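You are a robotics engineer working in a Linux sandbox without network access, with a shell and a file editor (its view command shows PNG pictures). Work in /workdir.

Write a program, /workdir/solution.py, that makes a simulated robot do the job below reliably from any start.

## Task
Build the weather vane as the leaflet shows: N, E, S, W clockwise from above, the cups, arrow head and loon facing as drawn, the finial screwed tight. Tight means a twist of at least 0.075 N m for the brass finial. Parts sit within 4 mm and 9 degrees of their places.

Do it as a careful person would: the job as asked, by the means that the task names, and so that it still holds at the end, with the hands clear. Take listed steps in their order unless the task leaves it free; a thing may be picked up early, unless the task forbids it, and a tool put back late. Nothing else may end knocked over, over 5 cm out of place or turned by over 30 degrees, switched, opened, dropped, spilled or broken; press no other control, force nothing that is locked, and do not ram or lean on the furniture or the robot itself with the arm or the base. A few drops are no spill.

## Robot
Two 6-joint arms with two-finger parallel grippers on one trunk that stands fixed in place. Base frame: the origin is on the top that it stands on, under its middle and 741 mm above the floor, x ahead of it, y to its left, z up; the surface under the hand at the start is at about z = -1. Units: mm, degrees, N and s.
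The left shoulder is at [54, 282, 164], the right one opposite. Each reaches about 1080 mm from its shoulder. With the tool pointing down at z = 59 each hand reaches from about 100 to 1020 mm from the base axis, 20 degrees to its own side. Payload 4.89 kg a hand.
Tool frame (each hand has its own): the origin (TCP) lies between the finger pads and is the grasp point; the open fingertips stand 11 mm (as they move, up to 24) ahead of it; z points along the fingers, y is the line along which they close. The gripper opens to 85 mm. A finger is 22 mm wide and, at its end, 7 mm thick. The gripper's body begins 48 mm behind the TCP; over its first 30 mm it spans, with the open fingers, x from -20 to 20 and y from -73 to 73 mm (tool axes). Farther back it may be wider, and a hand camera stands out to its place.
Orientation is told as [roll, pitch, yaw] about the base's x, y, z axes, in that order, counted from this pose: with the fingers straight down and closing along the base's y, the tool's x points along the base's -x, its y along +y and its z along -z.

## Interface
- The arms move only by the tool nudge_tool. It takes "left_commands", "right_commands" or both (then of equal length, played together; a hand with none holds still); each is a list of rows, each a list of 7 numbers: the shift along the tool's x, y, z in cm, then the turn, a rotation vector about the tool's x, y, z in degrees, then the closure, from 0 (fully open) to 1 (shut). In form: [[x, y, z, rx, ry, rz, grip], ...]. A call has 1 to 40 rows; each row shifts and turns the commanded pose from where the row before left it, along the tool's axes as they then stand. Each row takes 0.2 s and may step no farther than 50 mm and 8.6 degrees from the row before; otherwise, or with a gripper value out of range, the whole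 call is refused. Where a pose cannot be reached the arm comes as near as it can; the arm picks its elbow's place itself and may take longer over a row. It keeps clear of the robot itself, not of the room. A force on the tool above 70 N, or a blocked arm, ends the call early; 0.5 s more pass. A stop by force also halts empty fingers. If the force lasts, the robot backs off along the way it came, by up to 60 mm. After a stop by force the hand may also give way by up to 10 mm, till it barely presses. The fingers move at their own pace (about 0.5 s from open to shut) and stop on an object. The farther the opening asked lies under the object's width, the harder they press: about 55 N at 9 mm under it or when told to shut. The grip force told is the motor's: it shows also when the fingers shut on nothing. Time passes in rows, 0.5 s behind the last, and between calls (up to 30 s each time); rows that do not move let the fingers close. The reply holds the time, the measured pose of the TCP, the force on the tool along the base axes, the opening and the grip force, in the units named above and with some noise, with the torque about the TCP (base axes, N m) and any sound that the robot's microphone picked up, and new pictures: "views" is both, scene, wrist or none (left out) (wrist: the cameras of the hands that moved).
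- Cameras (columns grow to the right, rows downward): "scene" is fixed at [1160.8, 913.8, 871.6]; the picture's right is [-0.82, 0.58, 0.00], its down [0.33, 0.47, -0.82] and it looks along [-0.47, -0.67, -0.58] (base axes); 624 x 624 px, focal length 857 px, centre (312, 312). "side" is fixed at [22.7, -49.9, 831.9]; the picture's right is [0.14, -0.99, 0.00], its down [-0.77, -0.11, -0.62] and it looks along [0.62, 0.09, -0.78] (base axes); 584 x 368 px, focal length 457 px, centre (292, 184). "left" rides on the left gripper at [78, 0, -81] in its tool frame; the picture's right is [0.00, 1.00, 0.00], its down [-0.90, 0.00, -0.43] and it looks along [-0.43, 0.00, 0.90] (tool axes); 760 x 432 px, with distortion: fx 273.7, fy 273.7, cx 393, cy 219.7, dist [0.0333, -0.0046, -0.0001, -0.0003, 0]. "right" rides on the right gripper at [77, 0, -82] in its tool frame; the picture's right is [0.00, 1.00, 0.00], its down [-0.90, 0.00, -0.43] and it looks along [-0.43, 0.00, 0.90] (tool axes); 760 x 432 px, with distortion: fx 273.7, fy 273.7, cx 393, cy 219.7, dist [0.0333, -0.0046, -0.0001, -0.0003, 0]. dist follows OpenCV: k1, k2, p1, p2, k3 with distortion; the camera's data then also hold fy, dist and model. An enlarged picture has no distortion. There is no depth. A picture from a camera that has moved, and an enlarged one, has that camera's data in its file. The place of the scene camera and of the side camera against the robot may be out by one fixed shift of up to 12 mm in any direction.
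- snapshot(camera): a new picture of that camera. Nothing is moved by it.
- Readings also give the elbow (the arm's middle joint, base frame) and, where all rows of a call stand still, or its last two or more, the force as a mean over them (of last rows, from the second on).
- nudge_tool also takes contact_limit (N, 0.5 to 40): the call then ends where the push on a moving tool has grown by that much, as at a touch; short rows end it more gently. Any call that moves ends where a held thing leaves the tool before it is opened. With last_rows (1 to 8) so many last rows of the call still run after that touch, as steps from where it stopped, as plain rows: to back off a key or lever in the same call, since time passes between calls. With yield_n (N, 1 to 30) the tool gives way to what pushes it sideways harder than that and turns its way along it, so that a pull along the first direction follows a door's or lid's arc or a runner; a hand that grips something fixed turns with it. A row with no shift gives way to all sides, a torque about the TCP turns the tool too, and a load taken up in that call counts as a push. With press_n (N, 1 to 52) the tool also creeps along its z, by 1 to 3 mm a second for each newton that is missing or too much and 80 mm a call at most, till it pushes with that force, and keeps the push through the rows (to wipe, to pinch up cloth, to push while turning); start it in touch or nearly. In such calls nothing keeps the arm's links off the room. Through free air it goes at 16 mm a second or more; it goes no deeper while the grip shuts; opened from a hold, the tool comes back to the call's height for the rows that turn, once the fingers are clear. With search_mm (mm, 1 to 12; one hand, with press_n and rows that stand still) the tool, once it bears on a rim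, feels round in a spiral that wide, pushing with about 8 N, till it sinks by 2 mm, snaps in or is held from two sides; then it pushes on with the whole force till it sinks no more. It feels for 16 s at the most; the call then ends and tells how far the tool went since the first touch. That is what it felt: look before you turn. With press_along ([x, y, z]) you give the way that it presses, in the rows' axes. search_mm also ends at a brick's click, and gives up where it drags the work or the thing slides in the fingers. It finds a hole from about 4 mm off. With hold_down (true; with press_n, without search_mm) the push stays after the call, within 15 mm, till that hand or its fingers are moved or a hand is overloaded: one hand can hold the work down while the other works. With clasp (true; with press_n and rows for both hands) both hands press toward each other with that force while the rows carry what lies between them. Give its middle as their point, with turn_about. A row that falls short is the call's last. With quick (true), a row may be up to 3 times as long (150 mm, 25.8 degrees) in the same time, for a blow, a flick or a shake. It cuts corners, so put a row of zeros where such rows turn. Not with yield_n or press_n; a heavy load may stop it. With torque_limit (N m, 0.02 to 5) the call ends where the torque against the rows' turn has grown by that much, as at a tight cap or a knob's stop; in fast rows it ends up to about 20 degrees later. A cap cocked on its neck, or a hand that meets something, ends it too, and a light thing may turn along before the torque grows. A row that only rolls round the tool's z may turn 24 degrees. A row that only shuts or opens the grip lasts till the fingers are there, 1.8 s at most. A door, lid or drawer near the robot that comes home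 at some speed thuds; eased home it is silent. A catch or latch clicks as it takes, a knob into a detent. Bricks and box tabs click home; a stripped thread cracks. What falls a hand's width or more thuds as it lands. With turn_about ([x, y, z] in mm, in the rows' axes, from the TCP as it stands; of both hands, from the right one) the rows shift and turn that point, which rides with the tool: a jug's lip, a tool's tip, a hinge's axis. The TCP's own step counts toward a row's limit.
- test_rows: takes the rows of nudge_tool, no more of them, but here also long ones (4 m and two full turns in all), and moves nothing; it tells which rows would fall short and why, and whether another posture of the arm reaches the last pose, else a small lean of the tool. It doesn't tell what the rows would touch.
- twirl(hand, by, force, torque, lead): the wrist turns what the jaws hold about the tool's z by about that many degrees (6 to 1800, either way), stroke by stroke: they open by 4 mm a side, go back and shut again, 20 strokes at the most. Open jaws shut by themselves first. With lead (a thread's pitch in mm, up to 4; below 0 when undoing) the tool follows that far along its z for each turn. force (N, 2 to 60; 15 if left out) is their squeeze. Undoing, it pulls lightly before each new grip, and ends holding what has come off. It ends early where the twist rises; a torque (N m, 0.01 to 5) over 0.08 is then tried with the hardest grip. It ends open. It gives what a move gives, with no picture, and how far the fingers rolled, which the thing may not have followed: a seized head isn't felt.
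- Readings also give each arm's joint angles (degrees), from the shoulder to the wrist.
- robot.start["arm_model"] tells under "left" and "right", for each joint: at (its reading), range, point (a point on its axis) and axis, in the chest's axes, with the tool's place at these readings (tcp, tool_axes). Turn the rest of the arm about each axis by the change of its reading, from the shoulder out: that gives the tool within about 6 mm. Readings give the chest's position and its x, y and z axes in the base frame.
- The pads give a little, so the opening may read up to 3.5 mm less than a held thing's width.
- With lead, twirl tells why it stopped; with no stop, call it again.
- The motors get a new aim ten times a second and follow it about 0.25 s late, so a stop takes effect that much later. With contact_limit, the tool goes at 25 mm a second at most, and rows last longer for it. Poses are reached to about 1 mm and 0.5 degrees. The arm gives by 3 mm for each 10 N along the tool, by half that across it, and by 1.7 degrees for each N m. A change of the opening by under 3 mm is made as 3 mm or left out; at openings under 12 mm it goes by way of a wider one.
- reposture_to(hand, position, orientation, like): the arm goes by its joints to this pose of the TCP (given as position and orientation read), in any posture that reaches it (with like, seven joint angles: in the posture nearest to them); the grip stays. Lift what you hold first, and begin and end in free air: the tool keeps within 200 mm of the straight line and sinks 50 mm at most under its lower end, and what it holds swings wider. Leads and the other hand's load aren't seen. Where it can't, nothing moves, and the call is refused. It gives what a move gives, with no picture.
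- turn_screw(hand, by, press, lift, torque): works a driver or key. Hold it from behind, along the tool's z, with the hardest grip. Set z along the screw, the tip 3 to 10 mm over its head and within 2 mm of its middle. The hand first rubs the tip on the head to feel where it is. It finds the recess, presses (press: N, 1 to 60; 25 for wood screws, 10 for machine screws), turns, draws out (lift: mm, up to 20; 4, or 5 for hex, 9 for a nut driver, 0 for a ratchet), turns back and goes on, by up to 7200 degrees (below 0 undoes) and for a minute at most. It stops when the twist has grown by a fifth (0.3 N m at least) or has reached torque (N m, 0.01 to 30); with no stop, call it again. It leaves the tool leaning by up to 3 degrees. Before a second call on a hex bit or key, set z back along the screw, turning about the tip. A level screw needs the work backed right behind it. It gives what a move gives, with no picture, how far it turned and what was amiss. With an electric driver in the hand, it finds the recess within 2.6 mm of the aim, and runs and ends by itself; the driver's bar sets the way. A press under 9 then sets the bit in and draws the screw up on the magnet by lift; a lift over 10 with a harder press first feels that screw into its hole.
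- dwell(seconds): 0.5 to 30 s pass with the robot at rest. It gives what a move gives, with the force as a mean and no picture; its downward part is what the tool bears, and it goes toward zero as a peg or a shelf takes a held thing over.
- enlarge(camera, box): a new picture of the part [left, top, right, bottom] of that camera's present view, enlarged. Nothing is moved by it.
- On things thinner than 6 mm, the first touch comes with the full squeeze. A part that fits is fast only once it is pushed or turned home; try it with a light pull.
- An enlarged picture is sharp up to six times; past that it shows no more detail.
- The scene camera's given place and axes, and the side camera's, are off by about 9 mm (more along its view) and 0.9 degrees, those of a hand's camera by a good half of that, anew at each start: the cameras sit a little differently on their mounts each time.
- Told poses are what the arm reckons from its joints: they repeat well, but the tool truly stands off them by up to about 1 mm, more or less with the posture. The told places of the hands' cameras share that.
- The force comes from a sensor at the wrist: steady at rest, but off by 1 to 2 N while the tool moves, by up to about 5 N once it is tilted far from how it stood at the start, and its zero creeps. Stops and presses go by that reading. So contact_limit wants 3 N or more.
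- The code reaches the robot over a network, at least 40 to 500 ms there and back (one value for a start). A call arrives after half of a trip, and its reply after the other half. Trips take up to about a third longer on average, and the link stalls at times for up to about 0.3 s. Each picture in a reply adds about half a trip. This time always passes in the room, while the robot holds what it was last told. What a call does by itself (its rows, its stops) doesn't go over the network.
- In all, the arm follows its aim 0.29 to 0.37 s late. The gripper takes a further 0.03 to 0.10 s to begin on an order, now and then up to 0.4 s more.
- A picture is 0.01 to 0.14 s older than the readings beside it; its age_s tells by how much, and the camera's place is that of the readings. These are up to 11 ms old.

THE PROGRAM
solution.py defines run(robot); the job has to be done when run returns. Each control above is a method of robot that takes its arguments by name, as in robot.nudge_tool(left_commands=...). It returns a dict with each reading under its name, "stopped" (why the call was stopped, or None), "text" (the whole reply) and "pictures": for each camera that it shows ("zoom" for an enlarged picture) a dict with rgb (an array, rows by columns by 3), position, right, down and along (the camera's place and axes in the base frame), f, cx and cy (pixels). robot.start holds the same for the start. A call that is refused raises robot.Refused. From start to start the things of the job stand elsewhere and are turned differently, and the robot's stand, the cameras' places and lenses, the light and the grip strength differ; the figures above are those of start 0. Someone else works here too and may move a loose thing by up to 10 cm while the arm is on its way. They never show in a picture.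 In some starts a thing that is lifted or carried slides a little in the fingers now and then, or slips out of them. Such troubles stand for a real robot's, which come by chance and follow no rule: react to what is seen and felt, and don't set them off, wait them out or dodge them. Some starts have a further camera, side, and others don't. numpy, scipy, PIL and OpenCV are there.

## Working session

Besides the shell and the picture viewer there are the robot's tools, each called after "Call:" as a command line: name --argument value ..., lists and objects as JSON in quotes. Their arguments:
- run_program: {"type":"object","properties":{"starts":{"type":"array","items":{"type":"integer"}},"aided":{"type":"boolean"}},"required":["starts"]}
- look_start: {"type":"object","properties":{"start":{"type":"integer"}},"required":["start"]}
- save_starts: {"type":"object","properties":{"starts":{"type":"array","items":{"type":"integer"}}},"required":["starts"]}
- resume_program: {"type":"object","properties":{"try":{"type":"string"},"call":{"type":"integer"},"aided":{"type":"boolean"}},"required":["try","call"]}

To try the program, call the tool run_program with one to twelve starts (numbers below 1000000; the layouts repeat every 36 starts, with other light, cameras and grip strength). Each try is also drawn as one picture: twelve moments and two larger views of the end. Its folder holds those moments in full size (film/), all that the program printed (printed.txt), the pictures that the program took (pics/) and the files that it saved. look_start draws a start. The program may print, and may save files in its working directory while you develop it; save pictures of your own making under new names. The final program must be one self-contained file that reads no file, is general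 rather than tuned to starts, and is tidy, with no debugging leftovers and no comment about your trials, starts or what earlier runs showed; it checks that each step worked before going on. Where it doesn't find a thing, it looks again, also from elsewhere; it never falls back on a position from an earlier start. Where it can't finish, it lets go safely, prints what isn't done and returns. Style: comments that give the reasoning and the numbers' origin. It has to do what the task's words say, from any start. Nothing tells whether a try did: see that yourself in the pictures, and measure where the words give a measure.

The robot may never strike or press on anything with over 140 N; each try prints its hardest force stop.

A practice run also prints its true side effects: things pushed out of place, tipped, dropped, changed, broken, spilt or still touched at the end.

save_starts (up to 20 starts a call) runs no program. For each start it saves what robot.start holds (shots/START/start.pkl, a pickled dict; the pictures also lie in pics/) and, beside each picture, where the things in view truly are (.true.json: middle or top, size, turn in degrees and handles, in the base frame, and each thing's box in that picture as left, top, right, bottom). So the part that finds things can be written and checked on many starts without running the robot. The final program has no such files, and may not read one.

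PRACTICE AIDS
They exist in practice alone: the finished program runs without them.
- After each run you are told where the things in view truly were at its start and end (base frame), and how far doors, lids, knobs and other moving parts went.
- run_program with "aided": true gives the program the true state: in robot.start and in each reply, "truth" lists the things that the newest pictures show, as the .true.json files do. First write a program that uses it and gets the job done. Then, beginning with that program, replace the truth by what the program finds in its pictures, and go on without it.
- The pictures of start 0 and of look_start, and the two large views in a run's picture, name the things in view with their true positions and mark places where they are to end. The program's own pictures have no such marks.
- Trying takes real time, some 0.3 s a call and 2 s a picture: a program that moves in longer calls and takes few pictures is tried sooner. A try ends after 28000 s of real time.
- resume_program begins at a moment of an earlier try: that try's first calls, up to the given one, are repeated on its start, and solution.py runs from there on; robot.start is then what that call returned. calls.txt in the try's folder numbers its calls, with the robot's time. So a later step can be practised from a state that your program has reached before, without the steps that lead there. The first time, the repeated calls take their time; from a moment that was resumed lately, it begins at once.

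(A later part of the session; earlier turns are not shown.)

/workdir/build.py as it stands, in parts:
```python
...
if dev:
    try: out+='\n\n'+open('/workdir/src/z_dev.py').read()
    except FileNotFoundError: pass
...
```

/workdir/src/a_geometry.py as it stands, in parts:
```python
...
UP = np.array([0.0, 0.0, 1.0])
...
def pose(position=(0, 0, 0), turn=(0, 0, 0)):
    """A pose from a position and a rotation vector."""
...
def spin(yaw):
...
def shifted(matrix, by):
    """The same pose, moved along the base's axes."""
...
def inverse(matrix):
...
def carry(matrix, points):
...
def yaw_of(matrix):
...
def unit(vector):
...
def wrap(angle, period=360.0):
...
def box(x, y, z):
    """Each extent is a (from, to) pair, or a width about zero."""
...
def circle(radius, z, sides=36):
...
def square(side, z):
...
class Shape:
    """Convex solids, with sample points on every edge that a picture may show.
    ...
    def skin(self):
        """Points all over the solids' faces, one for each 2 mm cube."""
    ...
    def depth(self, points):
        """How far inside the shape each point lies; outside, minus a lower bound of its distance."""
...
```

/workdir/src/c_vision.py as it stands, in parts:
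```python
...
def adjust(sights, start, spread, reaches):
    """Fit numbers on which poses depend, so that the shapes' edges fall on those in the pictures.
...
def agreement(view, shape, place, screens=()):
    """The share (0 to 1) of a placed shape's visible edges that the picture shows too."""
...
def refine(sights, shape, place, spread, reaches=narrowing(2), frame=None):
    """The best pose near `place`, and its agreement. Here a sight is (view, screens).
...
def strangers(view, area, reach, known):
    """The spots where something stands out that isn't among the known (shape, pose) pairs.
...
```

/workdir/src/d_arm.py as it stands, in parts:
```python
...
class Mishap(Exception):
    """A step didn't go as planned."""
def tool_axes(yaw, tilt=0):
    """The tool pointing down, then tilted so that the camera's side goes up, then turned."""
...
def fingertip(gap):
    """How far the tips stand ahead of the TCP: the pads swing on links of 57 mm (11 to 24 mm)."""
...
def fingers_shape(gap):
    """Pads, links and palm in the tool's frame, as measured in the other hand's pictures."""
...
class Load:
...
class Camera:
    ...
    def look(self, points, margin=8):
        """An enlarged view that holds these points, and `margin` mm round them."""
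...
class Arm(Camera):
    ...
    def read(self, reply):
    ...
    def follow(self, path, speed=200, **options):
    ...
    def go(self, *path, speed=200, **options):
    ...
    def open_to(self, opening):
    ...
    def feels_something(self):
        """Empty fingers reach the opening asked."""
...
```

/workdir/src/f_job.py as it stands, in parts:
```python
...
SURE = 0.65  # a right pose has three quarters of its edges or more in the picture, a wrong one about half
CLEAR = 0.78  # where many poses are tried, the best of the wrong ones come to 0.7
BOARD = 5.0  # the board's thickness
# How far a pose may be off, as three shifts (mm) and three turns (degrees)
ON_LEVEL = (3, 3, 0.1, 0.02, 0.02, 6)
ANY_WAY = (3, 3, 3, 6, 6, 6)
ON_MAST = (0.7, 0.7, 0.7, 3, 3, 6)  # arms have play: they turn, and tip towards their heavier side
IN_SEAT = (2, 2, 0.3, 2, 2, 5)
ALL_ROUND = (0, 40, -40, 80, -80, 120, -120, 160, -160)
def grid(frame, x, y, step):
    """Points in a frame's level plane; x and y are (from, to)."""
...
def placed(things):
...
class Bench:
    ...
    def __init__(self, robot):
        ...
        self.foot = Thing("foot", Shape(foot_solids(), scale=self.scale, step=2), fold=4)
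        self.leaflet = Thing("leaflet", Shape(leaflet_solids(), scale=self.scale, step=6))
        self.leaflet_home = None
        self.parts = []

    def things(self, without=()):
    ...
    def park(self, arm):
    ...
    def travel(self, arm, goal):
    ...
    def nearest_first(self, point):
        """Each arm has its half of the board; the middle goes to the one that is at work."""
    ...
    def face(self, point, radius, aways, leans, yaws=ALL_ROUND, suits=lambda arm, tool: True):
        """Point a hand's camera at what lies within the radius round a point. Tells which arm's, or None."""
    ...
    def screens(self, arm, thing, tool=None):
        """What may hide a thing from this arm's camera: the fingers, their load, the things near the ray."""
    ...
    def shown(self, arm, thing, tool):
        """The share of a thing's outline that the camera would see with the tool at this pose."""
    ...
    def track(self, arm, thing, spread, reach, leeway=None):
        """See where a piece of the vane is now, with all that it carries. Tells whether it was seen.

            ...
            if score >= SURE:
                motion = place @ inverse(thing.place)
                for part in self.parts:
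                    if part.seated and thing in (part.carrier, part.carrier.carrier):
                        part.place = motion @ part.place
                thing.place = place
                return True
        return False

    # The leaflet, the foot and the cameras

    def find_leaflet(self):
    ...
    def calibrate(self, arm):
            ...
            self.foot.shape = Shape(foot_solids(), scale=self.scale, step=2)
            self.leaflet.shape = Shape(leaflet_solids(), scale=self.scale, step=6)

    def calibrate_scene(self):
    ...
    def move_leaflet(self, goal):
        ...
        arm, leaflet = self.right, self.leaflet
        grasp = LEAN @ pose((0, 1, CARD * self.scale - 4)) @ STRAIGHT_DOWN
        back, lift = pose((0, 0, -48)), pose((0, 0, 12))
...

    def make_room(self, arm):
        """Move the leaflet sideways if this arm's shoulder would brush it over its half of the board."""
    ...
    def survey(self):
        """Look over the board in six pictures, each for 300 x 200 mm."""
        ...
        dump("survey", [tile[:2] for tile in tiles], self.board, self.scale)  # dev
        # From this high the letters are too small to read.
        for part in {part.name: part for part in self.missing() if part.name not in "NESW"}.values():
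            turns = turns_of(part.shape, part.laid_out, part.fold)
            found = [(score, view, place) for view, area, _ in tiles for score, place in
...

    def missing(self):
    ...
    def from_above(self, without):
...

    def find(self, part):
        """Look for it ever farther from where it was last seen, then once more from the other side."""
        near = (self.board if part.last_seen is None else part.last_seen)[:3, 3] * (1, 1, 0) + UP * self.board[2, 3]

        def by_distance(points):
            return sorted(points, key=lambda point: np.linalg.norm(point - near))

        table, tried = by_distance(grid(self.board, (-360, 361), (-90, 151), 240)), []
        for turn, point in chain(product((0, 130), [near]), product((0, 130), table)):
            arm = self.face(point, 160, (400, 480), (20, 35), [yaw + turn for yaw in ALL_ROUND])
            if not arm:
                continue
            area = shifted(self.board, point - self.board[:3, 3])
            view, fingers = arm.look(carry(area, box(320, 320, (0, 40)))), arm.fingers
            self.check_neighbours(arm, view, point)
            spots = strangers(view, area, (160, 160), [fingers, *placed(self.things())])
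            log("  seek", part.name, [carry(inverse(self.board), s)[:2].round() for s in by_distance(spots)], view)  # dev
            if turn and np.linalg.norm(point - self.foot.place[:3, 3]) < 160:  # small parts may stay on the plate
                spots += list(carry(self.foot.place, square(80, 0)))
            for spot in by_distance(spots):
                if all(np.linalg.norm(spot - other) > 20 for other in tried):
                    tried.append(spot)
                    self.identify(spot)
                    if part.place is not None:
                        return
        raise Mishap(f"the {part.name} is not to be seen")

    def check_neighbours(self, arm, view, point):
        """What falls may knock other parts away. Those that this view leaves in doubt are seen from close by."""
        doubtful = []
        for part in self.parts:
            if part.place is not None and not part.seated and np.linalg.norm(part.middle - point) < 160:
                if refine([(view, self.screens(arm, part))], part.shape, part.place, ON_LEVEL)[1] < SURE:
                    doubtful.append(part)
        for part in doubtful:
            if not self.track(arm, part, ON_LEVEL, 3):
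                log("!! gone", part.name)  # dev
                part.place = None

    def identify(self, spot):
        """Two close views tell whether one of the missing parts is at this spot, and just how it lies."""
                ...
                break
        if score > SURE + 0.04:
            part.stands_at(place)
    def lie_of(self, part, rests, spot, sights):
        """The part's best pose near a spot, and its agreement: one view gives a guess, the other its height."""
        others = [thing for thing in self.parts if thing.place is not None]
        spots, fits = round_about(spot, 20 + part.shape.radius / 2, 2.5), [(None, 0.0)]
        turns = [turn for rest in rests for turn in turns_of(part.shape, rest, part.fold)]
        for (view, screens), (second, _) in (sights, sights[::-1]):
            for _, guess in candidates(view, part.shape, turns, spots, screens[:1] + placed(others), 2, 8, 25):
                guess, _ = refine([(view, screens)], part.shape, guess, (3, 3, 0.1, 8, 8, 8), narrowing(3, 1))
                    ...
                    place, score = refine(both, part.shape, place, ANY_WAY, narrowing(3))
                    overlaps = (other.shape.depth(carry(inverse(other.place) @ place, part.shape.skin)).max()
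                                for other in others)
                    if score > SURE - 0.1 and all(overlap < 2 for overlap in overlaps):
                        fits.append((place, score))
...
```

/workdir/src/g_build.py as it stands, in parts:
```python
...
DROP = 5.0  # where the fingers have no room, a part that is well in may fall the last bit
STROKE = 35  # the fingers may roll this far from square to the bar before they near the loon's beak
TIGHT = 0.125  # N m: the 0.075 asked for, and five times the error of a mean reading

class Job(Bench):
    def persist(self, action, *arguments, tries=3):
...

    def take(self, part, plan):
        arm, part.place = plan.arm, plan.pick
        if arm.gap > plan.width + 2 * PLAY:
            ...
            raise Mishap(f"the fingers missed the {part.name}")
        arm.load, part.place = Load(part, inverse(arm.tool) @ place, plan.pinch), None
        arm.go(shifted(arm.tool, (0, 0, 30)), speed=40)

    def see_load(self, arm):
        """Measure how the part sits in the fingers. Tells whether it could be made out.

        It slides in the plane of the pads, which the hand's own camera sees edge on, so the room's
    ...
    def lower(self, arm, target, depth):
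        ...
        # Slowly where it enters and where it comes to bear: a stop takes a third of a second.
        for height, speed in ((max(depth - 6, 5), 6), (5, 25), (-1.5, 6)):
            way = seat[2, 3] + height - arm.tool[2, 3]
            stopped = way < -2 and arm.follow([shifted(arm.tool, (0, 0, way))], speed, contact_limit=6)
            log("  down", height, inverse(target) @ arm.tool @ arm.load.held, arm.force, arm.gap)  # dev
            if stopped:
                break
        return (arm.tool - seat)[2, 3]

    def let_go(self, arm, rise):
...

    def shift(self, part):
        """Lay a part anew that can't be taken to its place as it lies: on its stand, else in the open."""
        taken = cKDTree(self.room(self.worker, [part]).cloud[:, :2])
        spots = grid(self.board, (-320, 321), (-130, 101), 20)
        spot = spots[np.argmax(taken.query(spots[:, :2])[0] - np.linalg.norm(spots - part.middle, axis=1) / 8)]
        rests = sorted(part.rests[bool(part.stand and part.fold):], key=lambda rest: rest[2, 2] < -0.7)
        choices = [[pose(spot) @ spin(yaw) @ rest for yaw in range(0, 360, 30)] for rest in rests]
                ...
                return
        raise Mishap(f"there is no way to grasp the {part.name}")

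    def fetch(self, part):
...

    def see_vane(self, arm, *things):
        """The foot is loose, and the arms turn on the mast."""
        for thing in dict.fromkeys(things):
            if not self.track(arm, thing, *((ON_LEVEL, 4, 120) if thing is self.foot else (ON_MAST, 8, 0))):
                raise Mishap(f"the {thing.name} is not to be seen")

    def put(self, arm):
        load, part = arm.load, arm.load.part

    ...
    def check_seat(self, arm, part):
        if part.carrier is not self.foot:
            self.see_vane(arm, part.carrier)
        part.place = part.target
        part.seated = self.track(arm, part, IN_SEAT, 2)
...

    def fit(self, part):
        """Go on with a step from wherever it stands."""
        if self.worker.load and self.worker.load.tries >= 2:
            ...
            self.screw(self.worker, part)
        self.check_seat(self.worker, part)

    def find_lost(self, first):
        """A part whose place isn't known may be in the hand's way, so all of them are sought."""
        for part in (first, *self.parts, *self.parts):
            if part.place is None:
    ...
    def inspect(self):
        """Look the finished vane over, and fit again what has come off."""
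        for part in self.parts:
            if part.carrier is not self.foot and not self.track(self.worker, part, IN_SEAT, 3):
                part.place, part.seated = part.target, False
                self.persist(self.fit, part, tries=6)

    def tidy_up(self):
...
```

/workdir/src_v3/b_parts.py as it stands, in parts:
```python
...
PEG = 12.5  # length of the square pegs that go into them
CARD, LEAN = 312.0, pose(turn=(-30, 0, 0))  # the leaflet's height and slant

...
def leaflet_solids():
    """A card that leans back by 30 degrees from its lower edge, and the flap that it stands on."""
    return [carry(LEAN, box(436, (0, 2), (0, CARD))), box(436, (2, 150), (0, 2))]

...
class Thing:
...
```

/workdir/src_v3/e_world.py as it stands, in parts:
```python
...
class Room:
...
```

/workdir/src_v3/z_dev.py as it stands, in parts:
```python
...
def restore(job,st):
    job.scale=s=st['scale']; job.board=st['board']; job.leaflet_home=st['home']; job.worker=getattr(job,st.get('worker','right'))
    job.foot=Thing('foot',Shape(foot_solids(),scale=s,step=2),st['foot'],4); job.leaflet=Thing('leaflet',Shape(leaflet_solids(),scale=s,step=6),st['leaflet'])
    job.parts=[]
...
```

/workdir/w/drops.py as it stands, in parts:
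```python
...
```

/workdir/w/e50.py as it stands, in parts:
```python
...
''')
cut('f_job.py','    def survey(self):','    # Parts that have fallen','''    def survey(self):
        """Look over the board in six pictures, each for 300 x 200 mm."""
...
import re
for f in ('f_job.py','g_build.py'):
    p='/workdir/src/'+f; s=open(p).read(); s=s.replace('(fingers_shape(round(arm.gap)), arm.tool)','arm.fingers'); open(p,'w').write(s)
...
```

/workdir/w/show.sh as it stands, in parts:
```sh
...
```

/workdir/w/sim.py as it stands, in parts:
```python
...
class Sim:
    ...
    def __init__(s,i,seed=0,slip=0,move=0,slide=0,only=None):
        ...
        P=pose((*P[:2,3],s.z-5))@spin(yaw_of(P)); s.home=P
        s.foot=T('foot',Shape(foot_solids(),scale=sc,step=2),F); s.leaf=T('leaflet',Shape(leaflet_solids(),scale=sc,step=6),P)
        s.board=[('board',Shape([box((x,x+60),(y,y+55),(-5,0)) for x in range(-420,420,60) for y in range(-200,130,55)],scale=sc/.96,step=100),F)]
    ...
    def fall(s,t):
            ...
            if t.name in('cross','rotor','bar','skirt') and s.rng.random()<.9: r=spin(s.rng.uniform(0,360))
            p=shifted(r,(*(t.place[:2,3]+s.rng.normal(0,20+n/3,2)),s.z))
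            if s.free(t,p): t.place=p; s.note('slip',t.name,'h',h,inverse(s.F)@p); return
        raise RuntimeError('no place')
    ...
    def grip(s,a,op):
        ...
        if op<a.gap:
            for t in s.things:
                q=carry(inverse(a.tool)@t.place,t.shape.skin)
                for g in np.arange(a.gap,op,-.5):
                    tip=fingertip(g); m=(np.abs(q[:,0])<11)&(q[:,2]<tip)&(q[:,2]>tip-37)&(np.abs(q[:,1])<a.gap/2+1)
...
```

```bash
cd /workdir/w && cat > t43.py <<'EOF'
from t41 import *
for run,ns in (('021_start38',[2]),('021_start48',[2,47,94]),('021_start57',[2]),('021_start68',[2,52,99]),('023_start57',[316,317])):
    d='/workdir/runs/'+run; sc=pickle.load(open(d+'/survey.pkl','rb'))[2]
    for n in ns:
        V,p=getview(d,n); V.slack=.45; P=p[-1]; sh=Shape(leaflet_solids(),step=6); res=[]
        for s0 in (.93,.96,.99):
            poses=lambda x:(pose((*x[:2],P[2,3]))@spin(x[2])@np.diag([x[3]]*3+[1]),V.camera)
            x=adjust([(V,sh,(),poses)],[*P[:2,3],yaw_of(P),s0],(15,15,3,.04),(15,10,6,4,2,1))
            res.append((agreement(V,sh,poses(x)[0]),x.round(3).tolist()))
        print(run,n,'kit',round(sc,3),max(res),P[:2,3])
ims=[cv2.imread(f) for f in ('/tmp/sim/21_0/v090.jpg','/workdir/runs/024_start38/v104.jpg','/tmp/sim/21_0/v091.jpg','/tmp/sim/21_0/v097.jpg')]
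cv2.imwrite('o.png',np.vstack([np.hstack([cv2.resize(i,(760,432)) for i in ims[k:k+2]]) for k in (0,2)]))
EOF
python3 t43.py; grep "found ring" /tmp/sim/21_0/log.txt
```

```text
021_start38 2 kit 0.974 (0.9867027839035184, [284.078, -2.055, 72.888, 0.967]) [285.11  -5.37]
021_start48 2 kit 0.973 (0.9775302806683005, [278.029, 119.25, 94.673, 0.966]) [279.57 119.55]
021_start48 47 kit 0.973 (0.9906798812844032, [292.176, -29.281, 95.032, 0.966]) [293.59 -28.18]
021_start48 94 kit 0.973 (0.9652793526224768, [277.339, 128.846, 94.861, 0.966]) [278.78 129.72]
021_start57 2 kit 0.951 (0.9579390180709607, [331.464, 114.571, 79.593, 0.967]) [327.61 123.37]
021_start68 2 kit 0.923 (0.9746973546082058, [303.805, 150.263, 91.102, 0.971]) [287.79 140.88]
021_start68 52 kit 0.923 (0.8361501692413676, [290.94, -34.65, 91.756, 0.952]) [281.22 -44.92]
021_start68 99 kit 0.923 (0.9681144580994535, [293.987, 149.435, 90.644, 0.97]) [277.68 140.4 ]
023_start57 316 kit 0.952 (0.9538904299857767, [289.367, -92.629, 79.576, 0.968]) [284.9  -85.65]
023_start57 317 kit 0.952 (0.955876985621607, [331.803, 114.776, 79.429, 0.967]) [325.96 112.31]
found ring 0.82 (-133.0 -78.1 7.7 |0.0 -0.0 -79.1)
```

View /workdir/w/o.png

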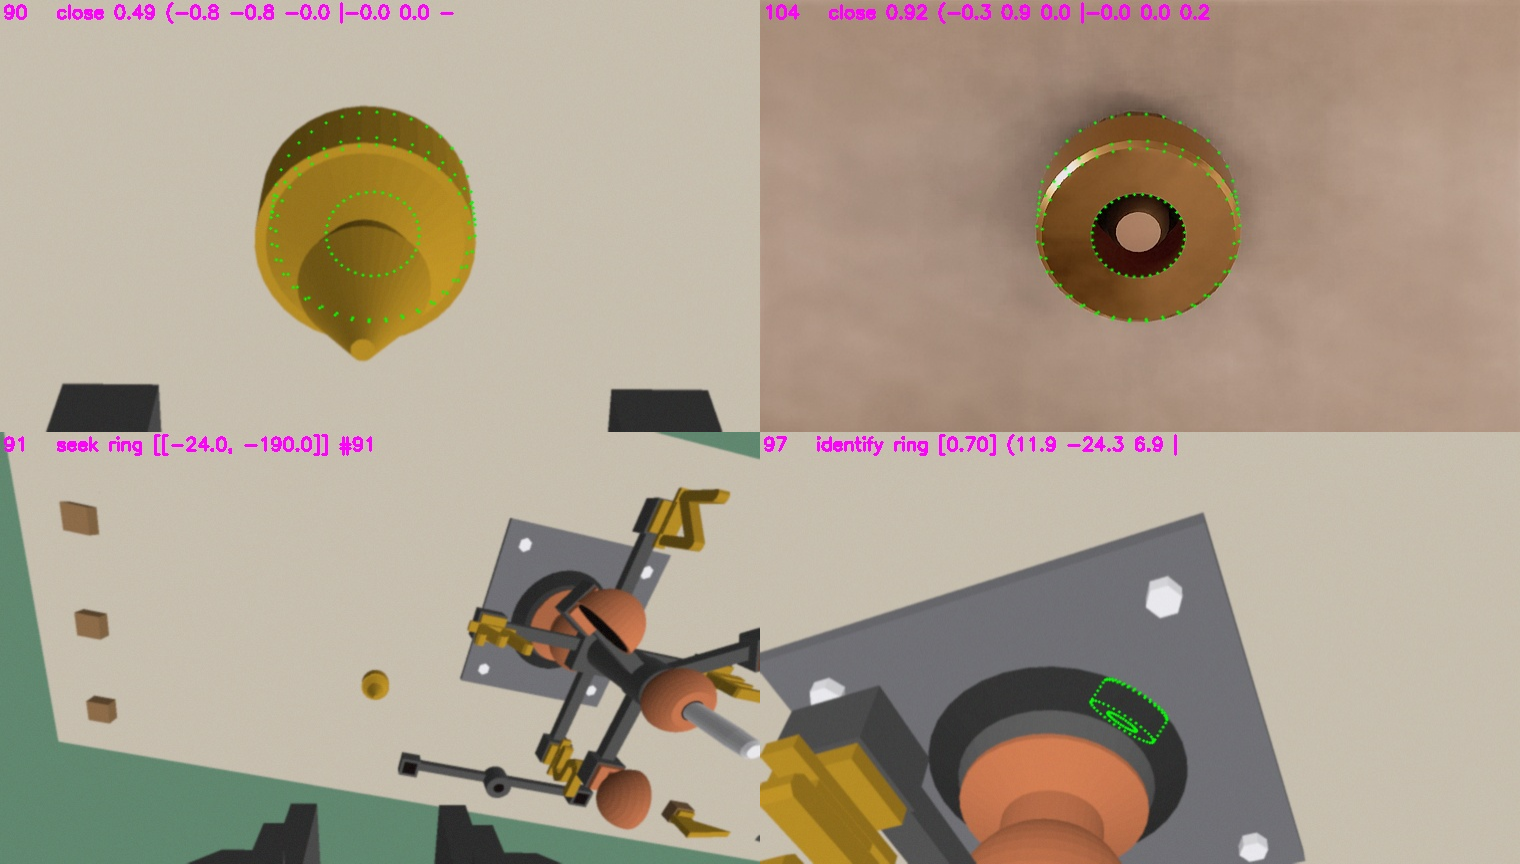

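```bash
cd /workdir/w && cat > e51.py <<'EOF'
from ed import *
sub('b_parts.py',('CARD, LEAN = 312.0,','CARD, LEAN = 301.7,'),
 ('[carry(LEAN, box(436, (0, 2), (0, CARD))), box(436, (2, 150), (0, 2))]','[carry(LEAN, box(421.6, (0, 2), (0, CARD))), box(421.6, (2, 145), (0, 2))]'))
sub('f_job.py',
 ('Shape(leaflet_solids(), scale=self.scale, step=6))\n        self.leaflet_home','Shape(leaflet_solids(), step=6))\n        self.leaflet_home'),
 ('            self.leaflet.shape = Shape(leaflet_solids(), scale=self.scale, step=6)\n',''),
 ('CARD * self.scale - 4','CARD - 4'),
 ('if score > SURE + 0.04:','if score > SURE + 0.06:'),
 ('''        others = [thing for thing in self.parts if thing.place is not None]
''','''        others = placed(thing for thing in self.parts if thing.place is not None)
'''),
 ('screens[:1] + placed(others), 2, 8, 25)','screens[:1] + others, 2, 8, 25)'),
 ('''                    overlaps = (other.shape.depth(carry(inverse(other.place) @ place, part.shape.skin)).max()
                                for other in others)
''','''                    overlaps = (shape.depth(carry(inverse(where) @ place, part.shape.skin)).max()
                                for shape, where in others + placed([self.foot]))
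'''))
cut('f_job.py','    def find(self, part):','    def identify','''    def find(self, part):
        """Look for it ever farther from where it was last seen, then once more from the other side."""
        near = (self.board if part.last_seen is None else part.last_seen)[:3, 3] * (1, 1, 0) + UP * self.board[2, 3]

        def by_distance(points):
            return sorted(points, key=lambda point: np.linalg.norm(point - near))

        def spots():
            table = by_distance(grid(self.board, (-360, 361), (-90, 151), 240))
            for turn, point in chain(product((0, 130), [near]), product((0, 130), table)):
                yield from by_distance(self.look_round(point, turn))
            yield from by_distance(carry(self.foot.place, square(80, 0)))  # black parts don't stand out on the plate

        tried = []
        for spot in spots():
            if all(np.linalg.norm(spot - other) > 20 for other in tried):
                tried.append(spot)
                self.identify(spot)
                if part.place is not None:
                    return
        raise Mishap(f"the {part.name} is not to be seen")

    def look_round(self, point, turn):
        """The spots within 160 mm of a point where something unknown lies."""
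        area = shifted(self.board, point - self.board[:3, 3])
        arm = self.face(point, 160, (400, 480), (20, 35), [yaw + turn for yaw in ALL_ROUND])
        if not arm:
            return []
        view, fingers, doubtful = arm.look(carry(area, box(320, 320, (0, 40)))), arm.fingers, []
        # What falls may knock other things away. Those that this view leaves in doubt are seen from close by.
        for thing in self.things([self.leaflet, *(part for part in self.parts if part.seated)]):
            if np.linalg.norm((thing.middle - point)[:2]) < 160 and self.shown(arm, thing, arm.tool) > 0.6:
                if refine([(view, self.screens(arm, thing))], thing.shape, thing.place, ON_LEVEL)[1] < SURE:
                    doubtful.append(thing)
        for thing in doubtful:
            if thing is self.foot:
                self.see_vane(arm, thing)
            elif not self.track(arm, thing, ON_LEVEL, 3):
                log("!! gone", thing.name)  # dev
                thing.place = None
        without_plate = Shape(self.foot.shape.solids[1:], step=50), self.foot.place
        spots = strangers(view, area, (160, 160), [fingers, without_plate, *placed(self.things([self.foot]))])
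        log("  seek", [carry(inverse(self.board), s)[:2].round() for s in spots], view)  # dev
        return spots

''')
sub('f_job.py',('''    # The leaflet, the foot and the cameras
''','''    def see_vane(self, arm, *things):
        """The foot is loose, and the arms turn on the mast."""
        for thing in dict.fromkeys(things):
            if not self.track(arm, thing, *((ON_LEVEL, 4, 120) if thing is self.foot else (ON_MAST, 8, 0))):
                raise Mishap(f"the {thing.name} is not to be seen")

    # The leaflet, the foot and the cameras
'''))
cut('g_build.py','    def see_vane(','    def put(','')

# take = grip + lift
sub('g_build.py',
('    def take(self, part, plan):\n','    def grip(self, part, plan):\n'),
('''        arm.load, part.place = Load(part, inverse(arm.tool) @ place, plan.pinch), None
        arm.go(shifted(arm.tool, (0, 0, 30)), speed=40)
''','''        arm.load, part.place = Load(part, inverse(arm.tool) @ place, plan.pinch), None

    def take(self, part, plan):
        self.grip(part, plan)
        plan.arm.go(shifted(plan.arm.tool, (0, 0, 30)), speed=40)
'''),
('''        for height, speed in ((max(depth - 6, 5), 6), (5, 25), (-1.5, 6)):
            way = seat[2, 3] + height - arm.tool[2, 3]
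            stopped = way < -2 and arm.follow([shifted(arm.tool, (0, 0, way))], speed, contact_limit=6)
            log("  down", height, inverse(target) @ arm.tool @ arm.load.held, arm.force, arm.gap)  # dev
            if stopped:
                break
        return (arm.tool - seat)[2, 3]
''','''        stops = [np.inf]
        for height, speed, force in ((max(depth - 6, 5), 6, 6), (5, 25, 9), (-1.5, 6, 6)):
            while (arm.tool - seat)[2, 3] > height + 2:
                goal = shifted(arm.tool, (0, 0, (seat - arm.tool)[2, 3] + height))
                stopped = arm.follow([goal], speed, contact_limit=force)
                log("  down", height, inverse(target) @ arm.tool @ arm.load.held, arm.force, arm.gap)  # dev
                if not stopped:
                    break
                # Rubbing on the mast stops it too, but not twice at the same height.
                stops.append((arm.tool - seat)[2, 3])
                if stops[-1] < 2 or stops[-1] > stops[-2] - 2 or not arm.feels_something():
                    return stops[-1]
        return (arm.tool - seat)[2, 3]
'''),
('''        taken = cKDTree(self.room(self.worker, [part]).cloud[:, :2])
        spots = grid(self.board, (-320, 321), (-130, 101), 20)
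        spot = spots[np.argmax(taken.query(spots[:, :2])[0] - np.linalg.norm(spots - part.middle, axis=1) / 8)]
''','''        spots = grid(self.board, (-320, 321), (-130, 101), 20)
        spot = spots[np.argmax(self.openness(part, spots) - np.linalg.norm(spots - part.middle, axis=1) / 8)]
'''),
('''    def shift(self, part):
''','''    def openness(self, part, spots):
        """How far (up to 120 mm) each spot is from the other things, and from the table's edge."""
        to_edge = carry(inverse(self.board), spots)[:, 1] + TABLE
        return np.minimum(self.from_above(part).query(spots[:, :2])[0], np.minimum(to_edge, 120))

    def push(self, part):
        """Where the fingers find no room round a part, their shut tips push it towards the open."""
        centre, level = carry(part.place, part.shape.skin.mean(0)), part.corners[:, 2].min()
        ways, fingers = circle(PUSH, 0, 24), fingers_shape(0)
        for arm in self.nearest_first(centre):
            self.make_room(arm)
            self.park(self.other(arm))
            arm.open_to(0)
            room, others = self.room(arm, (), level - 2), self.room(arm, [part], -100)
            needed = min(others.round_shape(part.shape, part.place), 3) - 1
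            for way in ways[np.argsort(-self.openness(part, centre + ways))]:
                if any(others.round_shape(part.shape, shifted(part.place, way * k / 8)) < needed for k in range(1, 9)):
                    continue
                for tilt, yaw in product((0, 30, 45, 60), range(0, 360, 30)):
                    tool = tool_axes(np.degrees(np.arctan2(way[1], way[0])) + 90 + yaw, tilt)
                    lowest = carry(tool, fingers.corners)[:, 2].min()
                    tool[:3, 3] = *(centre - tool[:3, 2] * fingertip(0))[:2], level + 2 - lowest
                    behind = (shifted(tool, -away * unit(way)) for away in np.arange(10, part.shape.radius + 25, 2))
                    start = next((tool for tool in behind if room.round_shape(fingers, tool) > 3), None)
                    if start is None or any(room.clearance(shifted(start, z * UP)) < 3 for z in (0, 15, 30, RISE)):
                        continue
                    if all(others.clearance(shifted(start, way * k / 4)) > 3 for k in range(1, 5)):
                        log("push", part.name, carry(inverse(self.board), centre + way)[:2], tilt, yaw)  # dev
                        self.travel(arm, shifted(start, RISE * UP))
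                        part.place, part.last_seen = None, shifted(part.place, way)
                        if not arm.follow([start], contact_limit=5):
                            arm.follow([shifted(start, way)], speed=15, contact_limit=6)
                            arm.go(start, speed=50)
                        arm.go(shifted(start, 2 * RISE * UP))
                        return
        part.place = None
        raise Mishap(f"there is no way to get at the {part.name}")

    def shift(self, part):
'''),
('''        raise Mishap(f"there is no way to grasp the {part.name}")
''','''        self.push(part)
'''),
('STROKE = 35','PUSH = 40.0  # pushed farther, a part would turn and leave the fingertips\nSTROKE = 35'),
('''    def fit(self, part):
''','''    def straighten(self, part):
        """Lead an ornament round the mast, with the arm that carries it, till both are turned as drawn."""
        carrier, mast = part.carrier, pose(self.foot.place[:3, 3])
        swing = wrap(yaw_of(carrier.target) - yaw_of(carrier.place))
        twist = wrap(yaw_of(part.target) - yaw_of(part.place))
        if max(abs(swing), abs(twist), abs(swing + twist)) < ASKEW:
            return
        plan = self.plan(self.worker, part, [part.place], 0)
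        log("!! askew", part.name, swing, twist)  # dev
        if plan:
            arm, peg, part.seated = plan.arm, pose(part.place[:3, 3]), False
            self.grip(part, plan)
            untwisted = peg @ spin(twist) @ inverse(peg) @ arm.tool
            arc = [mast @ spin(yaw) @ inverse(mast) for yaw in np.linspace(0, swing, 2 + int(abs(swing) / 4))]
            room = self.room(arm, [carrier, *(other for other in self.parts if other.carrier is carrier)])
            arc = arc[:1] + list(takewhile(lambda turn: room.clearance(turn @ untwisted) > 2, arc[1:]))
            arm.follow([turn @ untwisted for turn in arc], speed=15, contact_limit=6)
            self.relocate(carrier, arc[-1] @ carrier.place)
            self.let_go(arm, 0)
            self.check_seat(arm, part)

    def fit(self, part):
'''),
('''        self.check_seat(self.worker, part)

''','''        self.check_seat(self.worker, part)
        if part.carrier is not self.foot:
            self.straighten(part)

'''),
('TIGHT = 0.125','ASKEW = 5.0  # degrees: a good half of the 9 allowed\nTIGHT = 0.125'),
('''            if part.carrier is not self.foot and not self.track(self.worker, part, IN_SEAT, 3):
                part.place, part.seated = part.target, False
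                self.persist(self.fit, part, tries=6)
''','''            if part.carrier is not self.foot:
                self.persist(self.fit, part, tries=6)
'''),
('"""Look the finished vane over, and fit again what has come off."""','"""Look the finished vane over: fit() leaves alone what still sits well."""'),
)
sub('f_job.py',('''                motion = place @ inverse(thing.place)
                for part in self.parts:
                    if part.seated and thing in (part.carrier, part.carrier.carrier):
                        part.place = motion @ part.place
                thing.place = place
                return True
        return False
''','''                self.relocate(thing, place)
                return True
        return False

    def relocate(self, thing, place):
        for part in self.parts:
            if part.seated and thing in (part.carrier, part.carrier.carrier):
                part.place = place @ inverse(thing.place) @ part.place
        thing.place = place
'''),("BOARD = 5.0  # the board's thickness\n","BOARD = 5.0  # the board's thickness\nTABLE = 245.0  # the table ends this far south of the foot\n"))
s=open('sim.py').read().replace("Shape(leaflet_solids(),scale=sc,step=6)","Shape(leaflet_solids(),step=6)"); open('sim.py','w').write(s)
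sub('z_dev.py',("Shape(leaflet_solids(),scale=s,step=6)","Shape(leaflet_solids(),step=6)"))
EOF
python3 e51.py && (python3 sim.py 21 > /tmp/a.txt & python3 sim.py 19 > /tmp/b.txt; wait; sh show.sh /tmp/a.txt /tmp/b.txt); grep -c identify /tmp/sim/21_0/log.txt; grep -m1 "== call" /tmp/sim/21_0/log.txt
```

```text
== 21_0 FAIL ['ring', 'bar', 'loon', 'arrow', 'finial'] calls 1160 t 1784 cpu 502
> the ring is no longer where it was.
      6 > the ring is not to be seen.
Not fitted: ring, bar, loon, arrow, finial.
== 19_0 FAIL ['skirt', 'large ball', 'cross', 'N', 'E', 'S', 'W', 'sleeve', 'rotor', 'cup', 'cup', 'cup', 'small ball', 'ring', 'b
      7 > the ring is not to be seen.
Not fitted: skirt, large ball, cross, N, E, S, W, sleeve, rotor, cup, cup, cup, small ball, ring, bar, loon, arrow, finial.
64
== call 91 t 121.10 cpu 43.90 wall 45.40
```

```bash
cd /workdir/w && sed -n 1,60p /tmp/sim/19_0/log.txt | cut -c1-150 | uniq -w 60
```

```text
leaflet 0.98 (302.1 123.2 4.8 |-0.3 -0.1 99.3) #1
cal [0.93, 0.93, 0.9, 0.92, 0.92] [489.01 94.03 5.87 97.00 0.95 1.26 -2.12 1.58 0.13 -0.18 0.60]
leaflet 0.98 (299.6 122.2 0.9 |-0.0 -0.0 98.5) #2
cal [0.92, 0.93, 0.9, 0.92, 0.92] [488.97 93.97 5.90 97.00 0.95 -1.89 2.24 -4.36 0.21 -0.16 0.17]
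scene 0.92 (-2.5 -10.3 -13.6 |-0.4 0.1 -0.3) #3
found bar 0.91 (-0.0 -152.2 -0.0 |-0.0 -0.0 -0.0)
found cross 0.91 (-191.0 39.0 -0.0 |0.0 0.0 -45.0)
found rotor 0.92 (200.2 52.4 0.0 |0.0 -0.0 -89.9)
found loon 0.91 (314.7 -152.0 13.5 |-0.0 -0.0 0.1)
found sleeve 0.97 (-257.3 -71.3 0.0 |0.0 -0.0 -97.2)
found finial 0.98 (277.2 -66.9 -0.0 |-0.0 0.0 -96.9)
found arrow 0.92 (191.1 -152.0 13.5 |-0.0 -0.0 0.4)
found cup 0.93 (371.2 5.0 13.5 |-0.0 0.0 0.0)
found large ball 0.93 (-191.0 -142.3 0.0 |-0.0 0.0 -97.3)
found cup 0.92 (371.3 76.1 13.5 |-0.0 0.0 -0.3)
found small ball 0.92 (191.0 -66.8 0.0 |0.0 -0.0 -97.0)
found skirt 0.89 (-276.8 -142.3 0.0 |-0.0 -0.0 -97.1)
found cup 0.88 (371.3 -66.2 13.5 |-0.0 0.0 -0.1)
  identify N [0.56 0.64 0.63 0.74 0.90] (-367.1 0.9 13.7 |-0.1 -0.0 0.1) #4
  identify S [0.00 0.55 0.91 0.80] (-367.0 76.9 13.6 |-0.2 -0.2 0.2) #6
  identify W [0.00 0.88 0.68] (-367.0 -151.6 13.7 |-0.0 -0.1 0.2) #8
  identify E [0.00 0.92] (-367.0 -75.7 13.7 |-0.2 -0.1 0.2) #10
  identify ring [0.00 0.69] (-131.6 -81.9 7.9 |24.7 -11.4 -98.2) #12
  identify ring [0.00 0.69 0.68] (-131.6 -81.9 7.9 |24.7 -11.4 -98.2) #14
== call 97 t 121.90 cpu 55.15 wall 57.30
  seek [[-136.0, -85.0]] #16
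  identify ring [0.00 0.65] (-132.5 -81.0 15.3 |179.1 1.8 82.6) #17
  identify ring [0.00 0.65 0.69] (-131.4 -82.1 8.3 |-7.3 31.6 134.1) #19
  seek [[-133.0, -81.0]] #21
  seek [[-133.0, -84.0]] #22
  seek [] #23
  seek [] #24
  seek [] #25
  seek [] #26
  seek [] #27
  seek [] #28
  seek [] #29
  seek [[-132.0, -79.0]] #30
  seek [] #31
  seek [] #32
  seek [] #33
  seek [] #34
  seek [] #35
  seek [] #36
  seek [] #37
!! the ring is not to be seen
== call 214 t 325.00 cpu 96.62 wall 100.62
  seek [[-136.0, -85.0]] #38
  identify ring [0.00 0.65] (-132.5 -81.0 15.3 |179.1 1.9 82.8) #39
  identify ring [0.00 0.65 0.69] (-131.4 -82.1 8.3 |-6.9 31.3 134.4) #41
```

```bash
cd /workdir/w && cat > e52.py <<'EOF'
from ed import *
sub('f_job.py',
('''        # From this high the letters are too small to read.
        for part in {part.name: part for part in self.missing() if part.name not in "NESW"}.values():
''','''        # From this high the small brass parts look alike; they are left to the close views below.
        for part in {part.name: part for part in self.missing() if part.name not in (*"NESW", "ring", "finial")}.values():
'''),
('''        raise Mishap(f"the {part.name} is not to be seen")

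    def look_round''','''        for other in self.parts:  # it may have been taken for one of these, so they are all sought anew
            if not other.seated:
                other.place = None
        raise Mishap(f"the {part.name} is not to be seen")

    def look_round'''))
s=open('sim.py').read()
s=s.replace('''            else:
                for t in s.things:
                    if t.part and t.place[2,3]<s.z+20''','''            else:
                if a.gap<1 and abs(B[2,3]-A[2,3])<.2 and mm>.1:
                    for t in s.things:
                        while t.part and t.place[2,3]<s.z+60 and np.linalg.norm((t.place-B)[:3,3])<160 and fingers_shape(0).depth(carry(inverse(B)@t.place,t.shape.skin)).max()>0:
                            t.place=shifted(t.place,unit((B-A)[:3,3]*(1,1,0))*.5)
                for t in s.things:
                    if t.part and t.place[2,3]<s.z+20''')
s=s.replace("if s.free(t,p): t.place=p","if s.free(t,p,1.5): t.place=p").replace("s.rng.normal(0,20+n/3,2)","s.rng.normal(0,15+h/5+n/3,2)")
open('sim.py','w').write(s)
EOF
python3 e52.py && ( (python3 sim.py 21; python3 drops.py 2 10,11,13,15,16,17) > /tmp/a.txt 2>&1 & (python3 sim.py 19; python3 drops.py 1 10; python3 drops.py 3,4 17,13) > /tmp/b.txt 2>&1; wait; sh show.sh /tmp/a.txt /tmp/b.txt)
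```

```text
== 21_0 OK calls 758 t 1140 cpu 141
== 28_210 OK calls 165 t 247 cpu 27
   slip cup h 62.19 (363.3 10.3 8.3 |-96.3 0.0 -6.1)
== 33_211 OK calls 60 t 83 cpu 20
   slip cup h 142.36 (263.9 -108.0 7.4 |76.8 0.0 -131.4)
== 7_213 FAIL ['ring'] calls 263 t 402 cpu 186
   slip, fell back ring
> the ring is not to be seen.
> the ring is no longer where it was.
== 17_215 OK calls 63 t 90 cpu 9
   slip loon h 135.86 (233.6 -23.2 12.8 |0.0 -24.8 -92.8)
== 22_216 OK calls 58 t 74 cpu 7
   slip, fell back arrow
== 27_217 OK calls 220 t 395 cpu 23
   slip finial h 152.99 (-108.4 -33.4 0.0 |0.0 0.0 -81.3)
== 19_0 OK calls 761 t 1147 cpu 146
== 21_110 OK calls 60 t 83 cpu 11
   slip cup h 62.54 (340.4 39.9 7.5 |76.8 0.0 79.2)
== 34_317 OK calls 216 t 388 cpu 22
   slip finial h 15.00 (-116.0 -79.4 0.0 |0.0 0.0 15.3)
== 14_313 OK calls 59 t 80 cpu 12
   slip ring h 66.96 (303.7 -43.0 0.0 |0.0 0.0 131.8)
== 5_417 FAIL ['finial'] calls 268 t 472 cpu 120
   slip finial h 124.00 (-147.2 -47.2 15.3 |-119.3 -31.4 130.7)
   SHORT (475.6 123.4 243.0 |179.9 55.2 90.1)
      2    SHORT (473.8 128.2 246.5 |179.9 55.2 95.1)
      2    SHORT (474.3 123.3 250.5 |179.9 55.2 95.1)
   SHORT (474.3 123.3 273.0 |179.9 55.2 95.1)
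   HIT right hand finial 1.18
   HIT right hand finial 2.81
> the right arm fell short.
> the finial is not to be seen.
== 21_413 OK calls 59 t 79 cpu 13
   slip ring h 91.99 (207.5 -64.8 7.7 |-180.0 0.0 -166.3)
```

```bash
cd /workdir/w && for t in 7_213 5_417 28_210; do echo "--- $t"; cut -c1-150 /tmp/sim/$t/log.txt | grep -v "stroke\|seek \[\]\|  down\|  side\|  free\|  held" | uniq -w 60 | head -42; done
```

```text
--- 7_213
== call 0 t 0 cpu 48.15 wall 50.13
room left -46.10 128.14
card 1.70 [0.07, -0.07, -0.14]
leaflet 0.99 (304.8 -15.4 2.2 |-0.1 -0.0 98.7) #1
plan ring left tilts 0.00 0.00 cam 0.00 width 21.15 pinch [0.0, 0.0, 21.1]
  close 0.96 (-0.0 0.0 0.0 |-0.0 0.0 -2.7) #2
  shut 20.83 21.15 (0.0 0.0 -0.0 |0.0 0.0 -0.0) [-0.14, -0.04, 0.06]
## SIM slip, fell back ring
   stop: the held thing left the tool
!! the left arm was stopped: the held thing left the tool
== call 24 t 35.80 cpu 53.89 wall 55.94
!! lost at (280.6 -67.2 30.2 |-0.0 0.0 42.3)
  identify ring [0.00 0.00 0.62] (11.1 75.1 45.4 |-176.1 65.9 -88.9) #21
!! the ring is not to be seen
== call 113 t 173.00 cpu 94.19 wall 98.07
  track stand 0.62 (-0.0 -0.0 0.0 |-0.0 -0.0 -0.1) #23
  track stand 0.63 (-0.0 -0.0 -0.0 |-0.0 0.0 -0.0) #24
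  track stand 0.47 (0.0 0.0 -0.0 |-0.0 -0.0 0.0) #25
  track stand 0.68 (-0.0 0.0 0.0 |0.0 0.0 -0.0) #26
  seek [[352.0, -181.0] [169.0, -181.0] [295.0, -170.0]] #27
  identify loon [0.55 0.75 0.93 0.00 0.67] (319.1 -154.2 13.7 |-0.1 -0.1 0.1) #28
  identify ring [0.00 0.00 0.00 0.00 0.61 0.00 0.00 0.77] (367.1 -150.9 60.1 |-55.1 -50.3 146.9) #30
  identify ring [0.00 0.00 0.00 0.00 0.61 0.00 0.00 0.77 0.00 0.56 0.00 0.61] (367.1 -150.9 60.1 |-55.1 -50.3 146.9) #32
  seek [[1.0, -158.0] [-88.0, -157.0] [88.0, -157.0] [-137.0, -83.0]] #34
  identify bar [0.73 0.61 0.91] (-0.0 -154.2 0.1 |-0.3 0.0 -0.0) #35
  seek [[221.0, -166.0]] #37
  identify arrow [0.00 0.91] (193.6 -154.2 13.7 |-0.2 -0.1 0.1) #38
  seek [[-135.0, -85.0]] #40
  identify finial [0.90] (-134.4 -82.0 0.0 |0.1 -0.1 -100.2) #41
plan ring left tilts 61.66 10.00 cam -0.58 width 21.15 pinch [9.0, 0.0, 22.1]
  close 0.07 (0.2 -0.6 -1.7 |-0.0 0.0 -0.0) #43
!! the ring is no longer where it was
== call 174 t 259.40 cpu 187.75 wall 194.14
  identify ring [0.00 0.00 0.62] (11.5 75.2 45.6 |-175.9 66.4 -88.4) #62
!! the ring is not to be seen
== call 262 t 399.10 cpu 229.40 wall 235.80
--- 5_417
== call 0 t 0 cpu 36.91 wall 37.85
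plan finial right tilts 5.00 5.00 cam 0.09 width 23.67 pinch [0.0, 0.0, 20.96]
  close 0.73 (-0.0 -0.0 0.0 |0.0 -0.0 1.8) #1
  shut 23.33 23.67 (0.0 0.0 0.0 |-0.0 0.0 0.0) [0.04, 0.09, -0.29]
## SIM slip finial h 124.00 (-147.2 -47.2 15.3 |-119.3 -31.4 130.7)
   stop: the held thing left the tool
!! the right arm was stopped: the held thing left the tool
== call 10 t 15.40 cpu 41.67 wall 42.91
!! lost at (-136.8 -96.7 124.0 |0.0 -0.0 -133.2)
  seek [[-153.0, -44.0]] #2
  identify finial [0.00 0.95] (-147.2 -47.2 15.2 |-116.9 -23.8 126.0) #3
plan finial right
plan finial right tilts 59.40 55.00 cam 0.86 width 23.67 pinch [0.0, 0.0, 19.46]
  close 0.93 (0.0 -0.0 0.0 |-0.1 -0.1 0.1) #5
  shut 23.28 23.67 (-0.0 -0.0 -0.0 |0.0 0.0 0.0) [0.31, 0.12, 0.41]
  track foot 0.93 (0.5 0.3 0.0 |0.0 0.0 0.2) #6
   stop: touch
## SIM SHORT (475.6 123.4 243.0 |179.9 55.2 90.1)
## SIM SHORT (473.8 128.2 246.5 |179.9 55.2 95.1)
## SIM SHORT (474.3 123.3 250.5 |179.9 55.2 95.1)
!! the right arm fell short
== call 44 t 71.40 cpu 58.00 wall 59.80
## SIM SHORT (474.3 123.3 273.0 |179.9 55.2 95.1)
## SIM HIT right hand finial 1.18
## SIM HIT right hand finial 2.81
!! the finial is not to be seen
== call 156 t 271.90 cpu 103.40 wall 107.29
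  identify finial [0.00 0.00 0.57] (42.2 20.4 35.7 |-164.3 37.2 167.7) #45
!! the finial is not to be seen
== call 267 t 469.30 cpu 150.22 wall 157.06
--- 28_210
== call 0 t 0 cpu 1.80 wall 1.66
room left -60.25 120.63
card 1.70 [-0.27, -0.06, 0.17]
leaflet 0.99 (302.1 -21.6 -3.9 |-0.0 -0.0 98.1) #1
plan cup left tilts 0.00 0.00 cam 0.00 width 16.85 pinch [0.0, 0.0, 11.26]
  close 0.93 (-0.0 0.0 0.0 |-0.0 -0.0 -0.3) #2
  shut 16.52 16.85 (0.0 0.0 -0.0 |0.0 0.0 -0.0) [-0.65, -0.19, 0.36]
## SIM slip cup h 62.19 (363.3 10.3 8.3 |-96.3 0.0 -6.1)
   stop: the held thing left the tool
!! the left arm was stopped: the held thing left the tool
== call 26 t 36.90 cpu 4.40 wall 4.48
!! lost at (349.3 8.0 62.2 |-0.0 -0.0 3.2)
  seek [[365.0, 25.0]] #3
  identify cup [0.00 0.88] (363.3 10.3 8.4 |-96.5 -0.1 -6.2) #4
plan cup left
room right 9.24 51.58
card 1.74 [0.2, 0.11, 0.01]
leaflet 0.98 (281.9 117.1 -3.9 |-0.0 -0.0 98.1) #6
plan cup right
room left -60.22 120.63
card 1.74 [-0.23, -0.56, 0.03]
leaflet 0.99 (302.0 -21.5 -3.8 |-0.1 -0.0 98.2) #7
plan cup left tilts 3.54 3.66 cam 0.06 width 33.71 pinch [-8.0, 0.0, 20.65]
  close 0.89 (0.0 -0.0 0.0 |0.0 -0.1 -0.0) #8
  shut 33.25 33.71 (0.0 0.0 0.0 |0.0 0.0 -0.0) [0.45, 0.36, -0.09]
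  track cup 0.90 (-0.0 -0.1 -0.0 |-0.1 0.0 -0.0) #11
plan cup left
room right 9.37 51.58
card 1.74 [-0.78, 0.2, 0.06]
leaflet 0.98 (281.9 117.2 -3.9 |-0.0 -0.0 98.1) #12
plan cup right
room left -60.12 120.63
card 1.74 [-0.08, -0.06, -0.16]
leaflet 0.99 (302.0 -21.5 -3.8 |-0.1 -0.0 98.2) #13
plan cup left tilts 1.41 1.34 cam 0.02 width 15.86 pinch [-4.0, 0.0, 17.78]
  close 0.76 (0.0 -0.0 -0.0 |0.0 -0.0 -0.0) #14
  shut 15.57 15.86 (0.0 0.0 -0.0 |-0.0 0.0 0.0) [0.01, 0.04, -0.12]
  track cup 0.96 (0.0 -0.1 0.0 |-0.0 0.0 0.0) #17
plan cup left tilts 41.36 55.00 cam -0.66 width 33.71 pinch [9.0, 0.0, 21.15]
  close 0.85 (0.0 -0.0 0.1 |0.0 -0.0 -0.0) #18
  shut 33.04 33.71 (0.0 0.0 -0.0 |0.0 0.0 0.0) [0.29, -0.38, 0.72]
  track foot 0.89 (0.1 -0.1 0.0 |0.0 -0.0 0.1) #19
```

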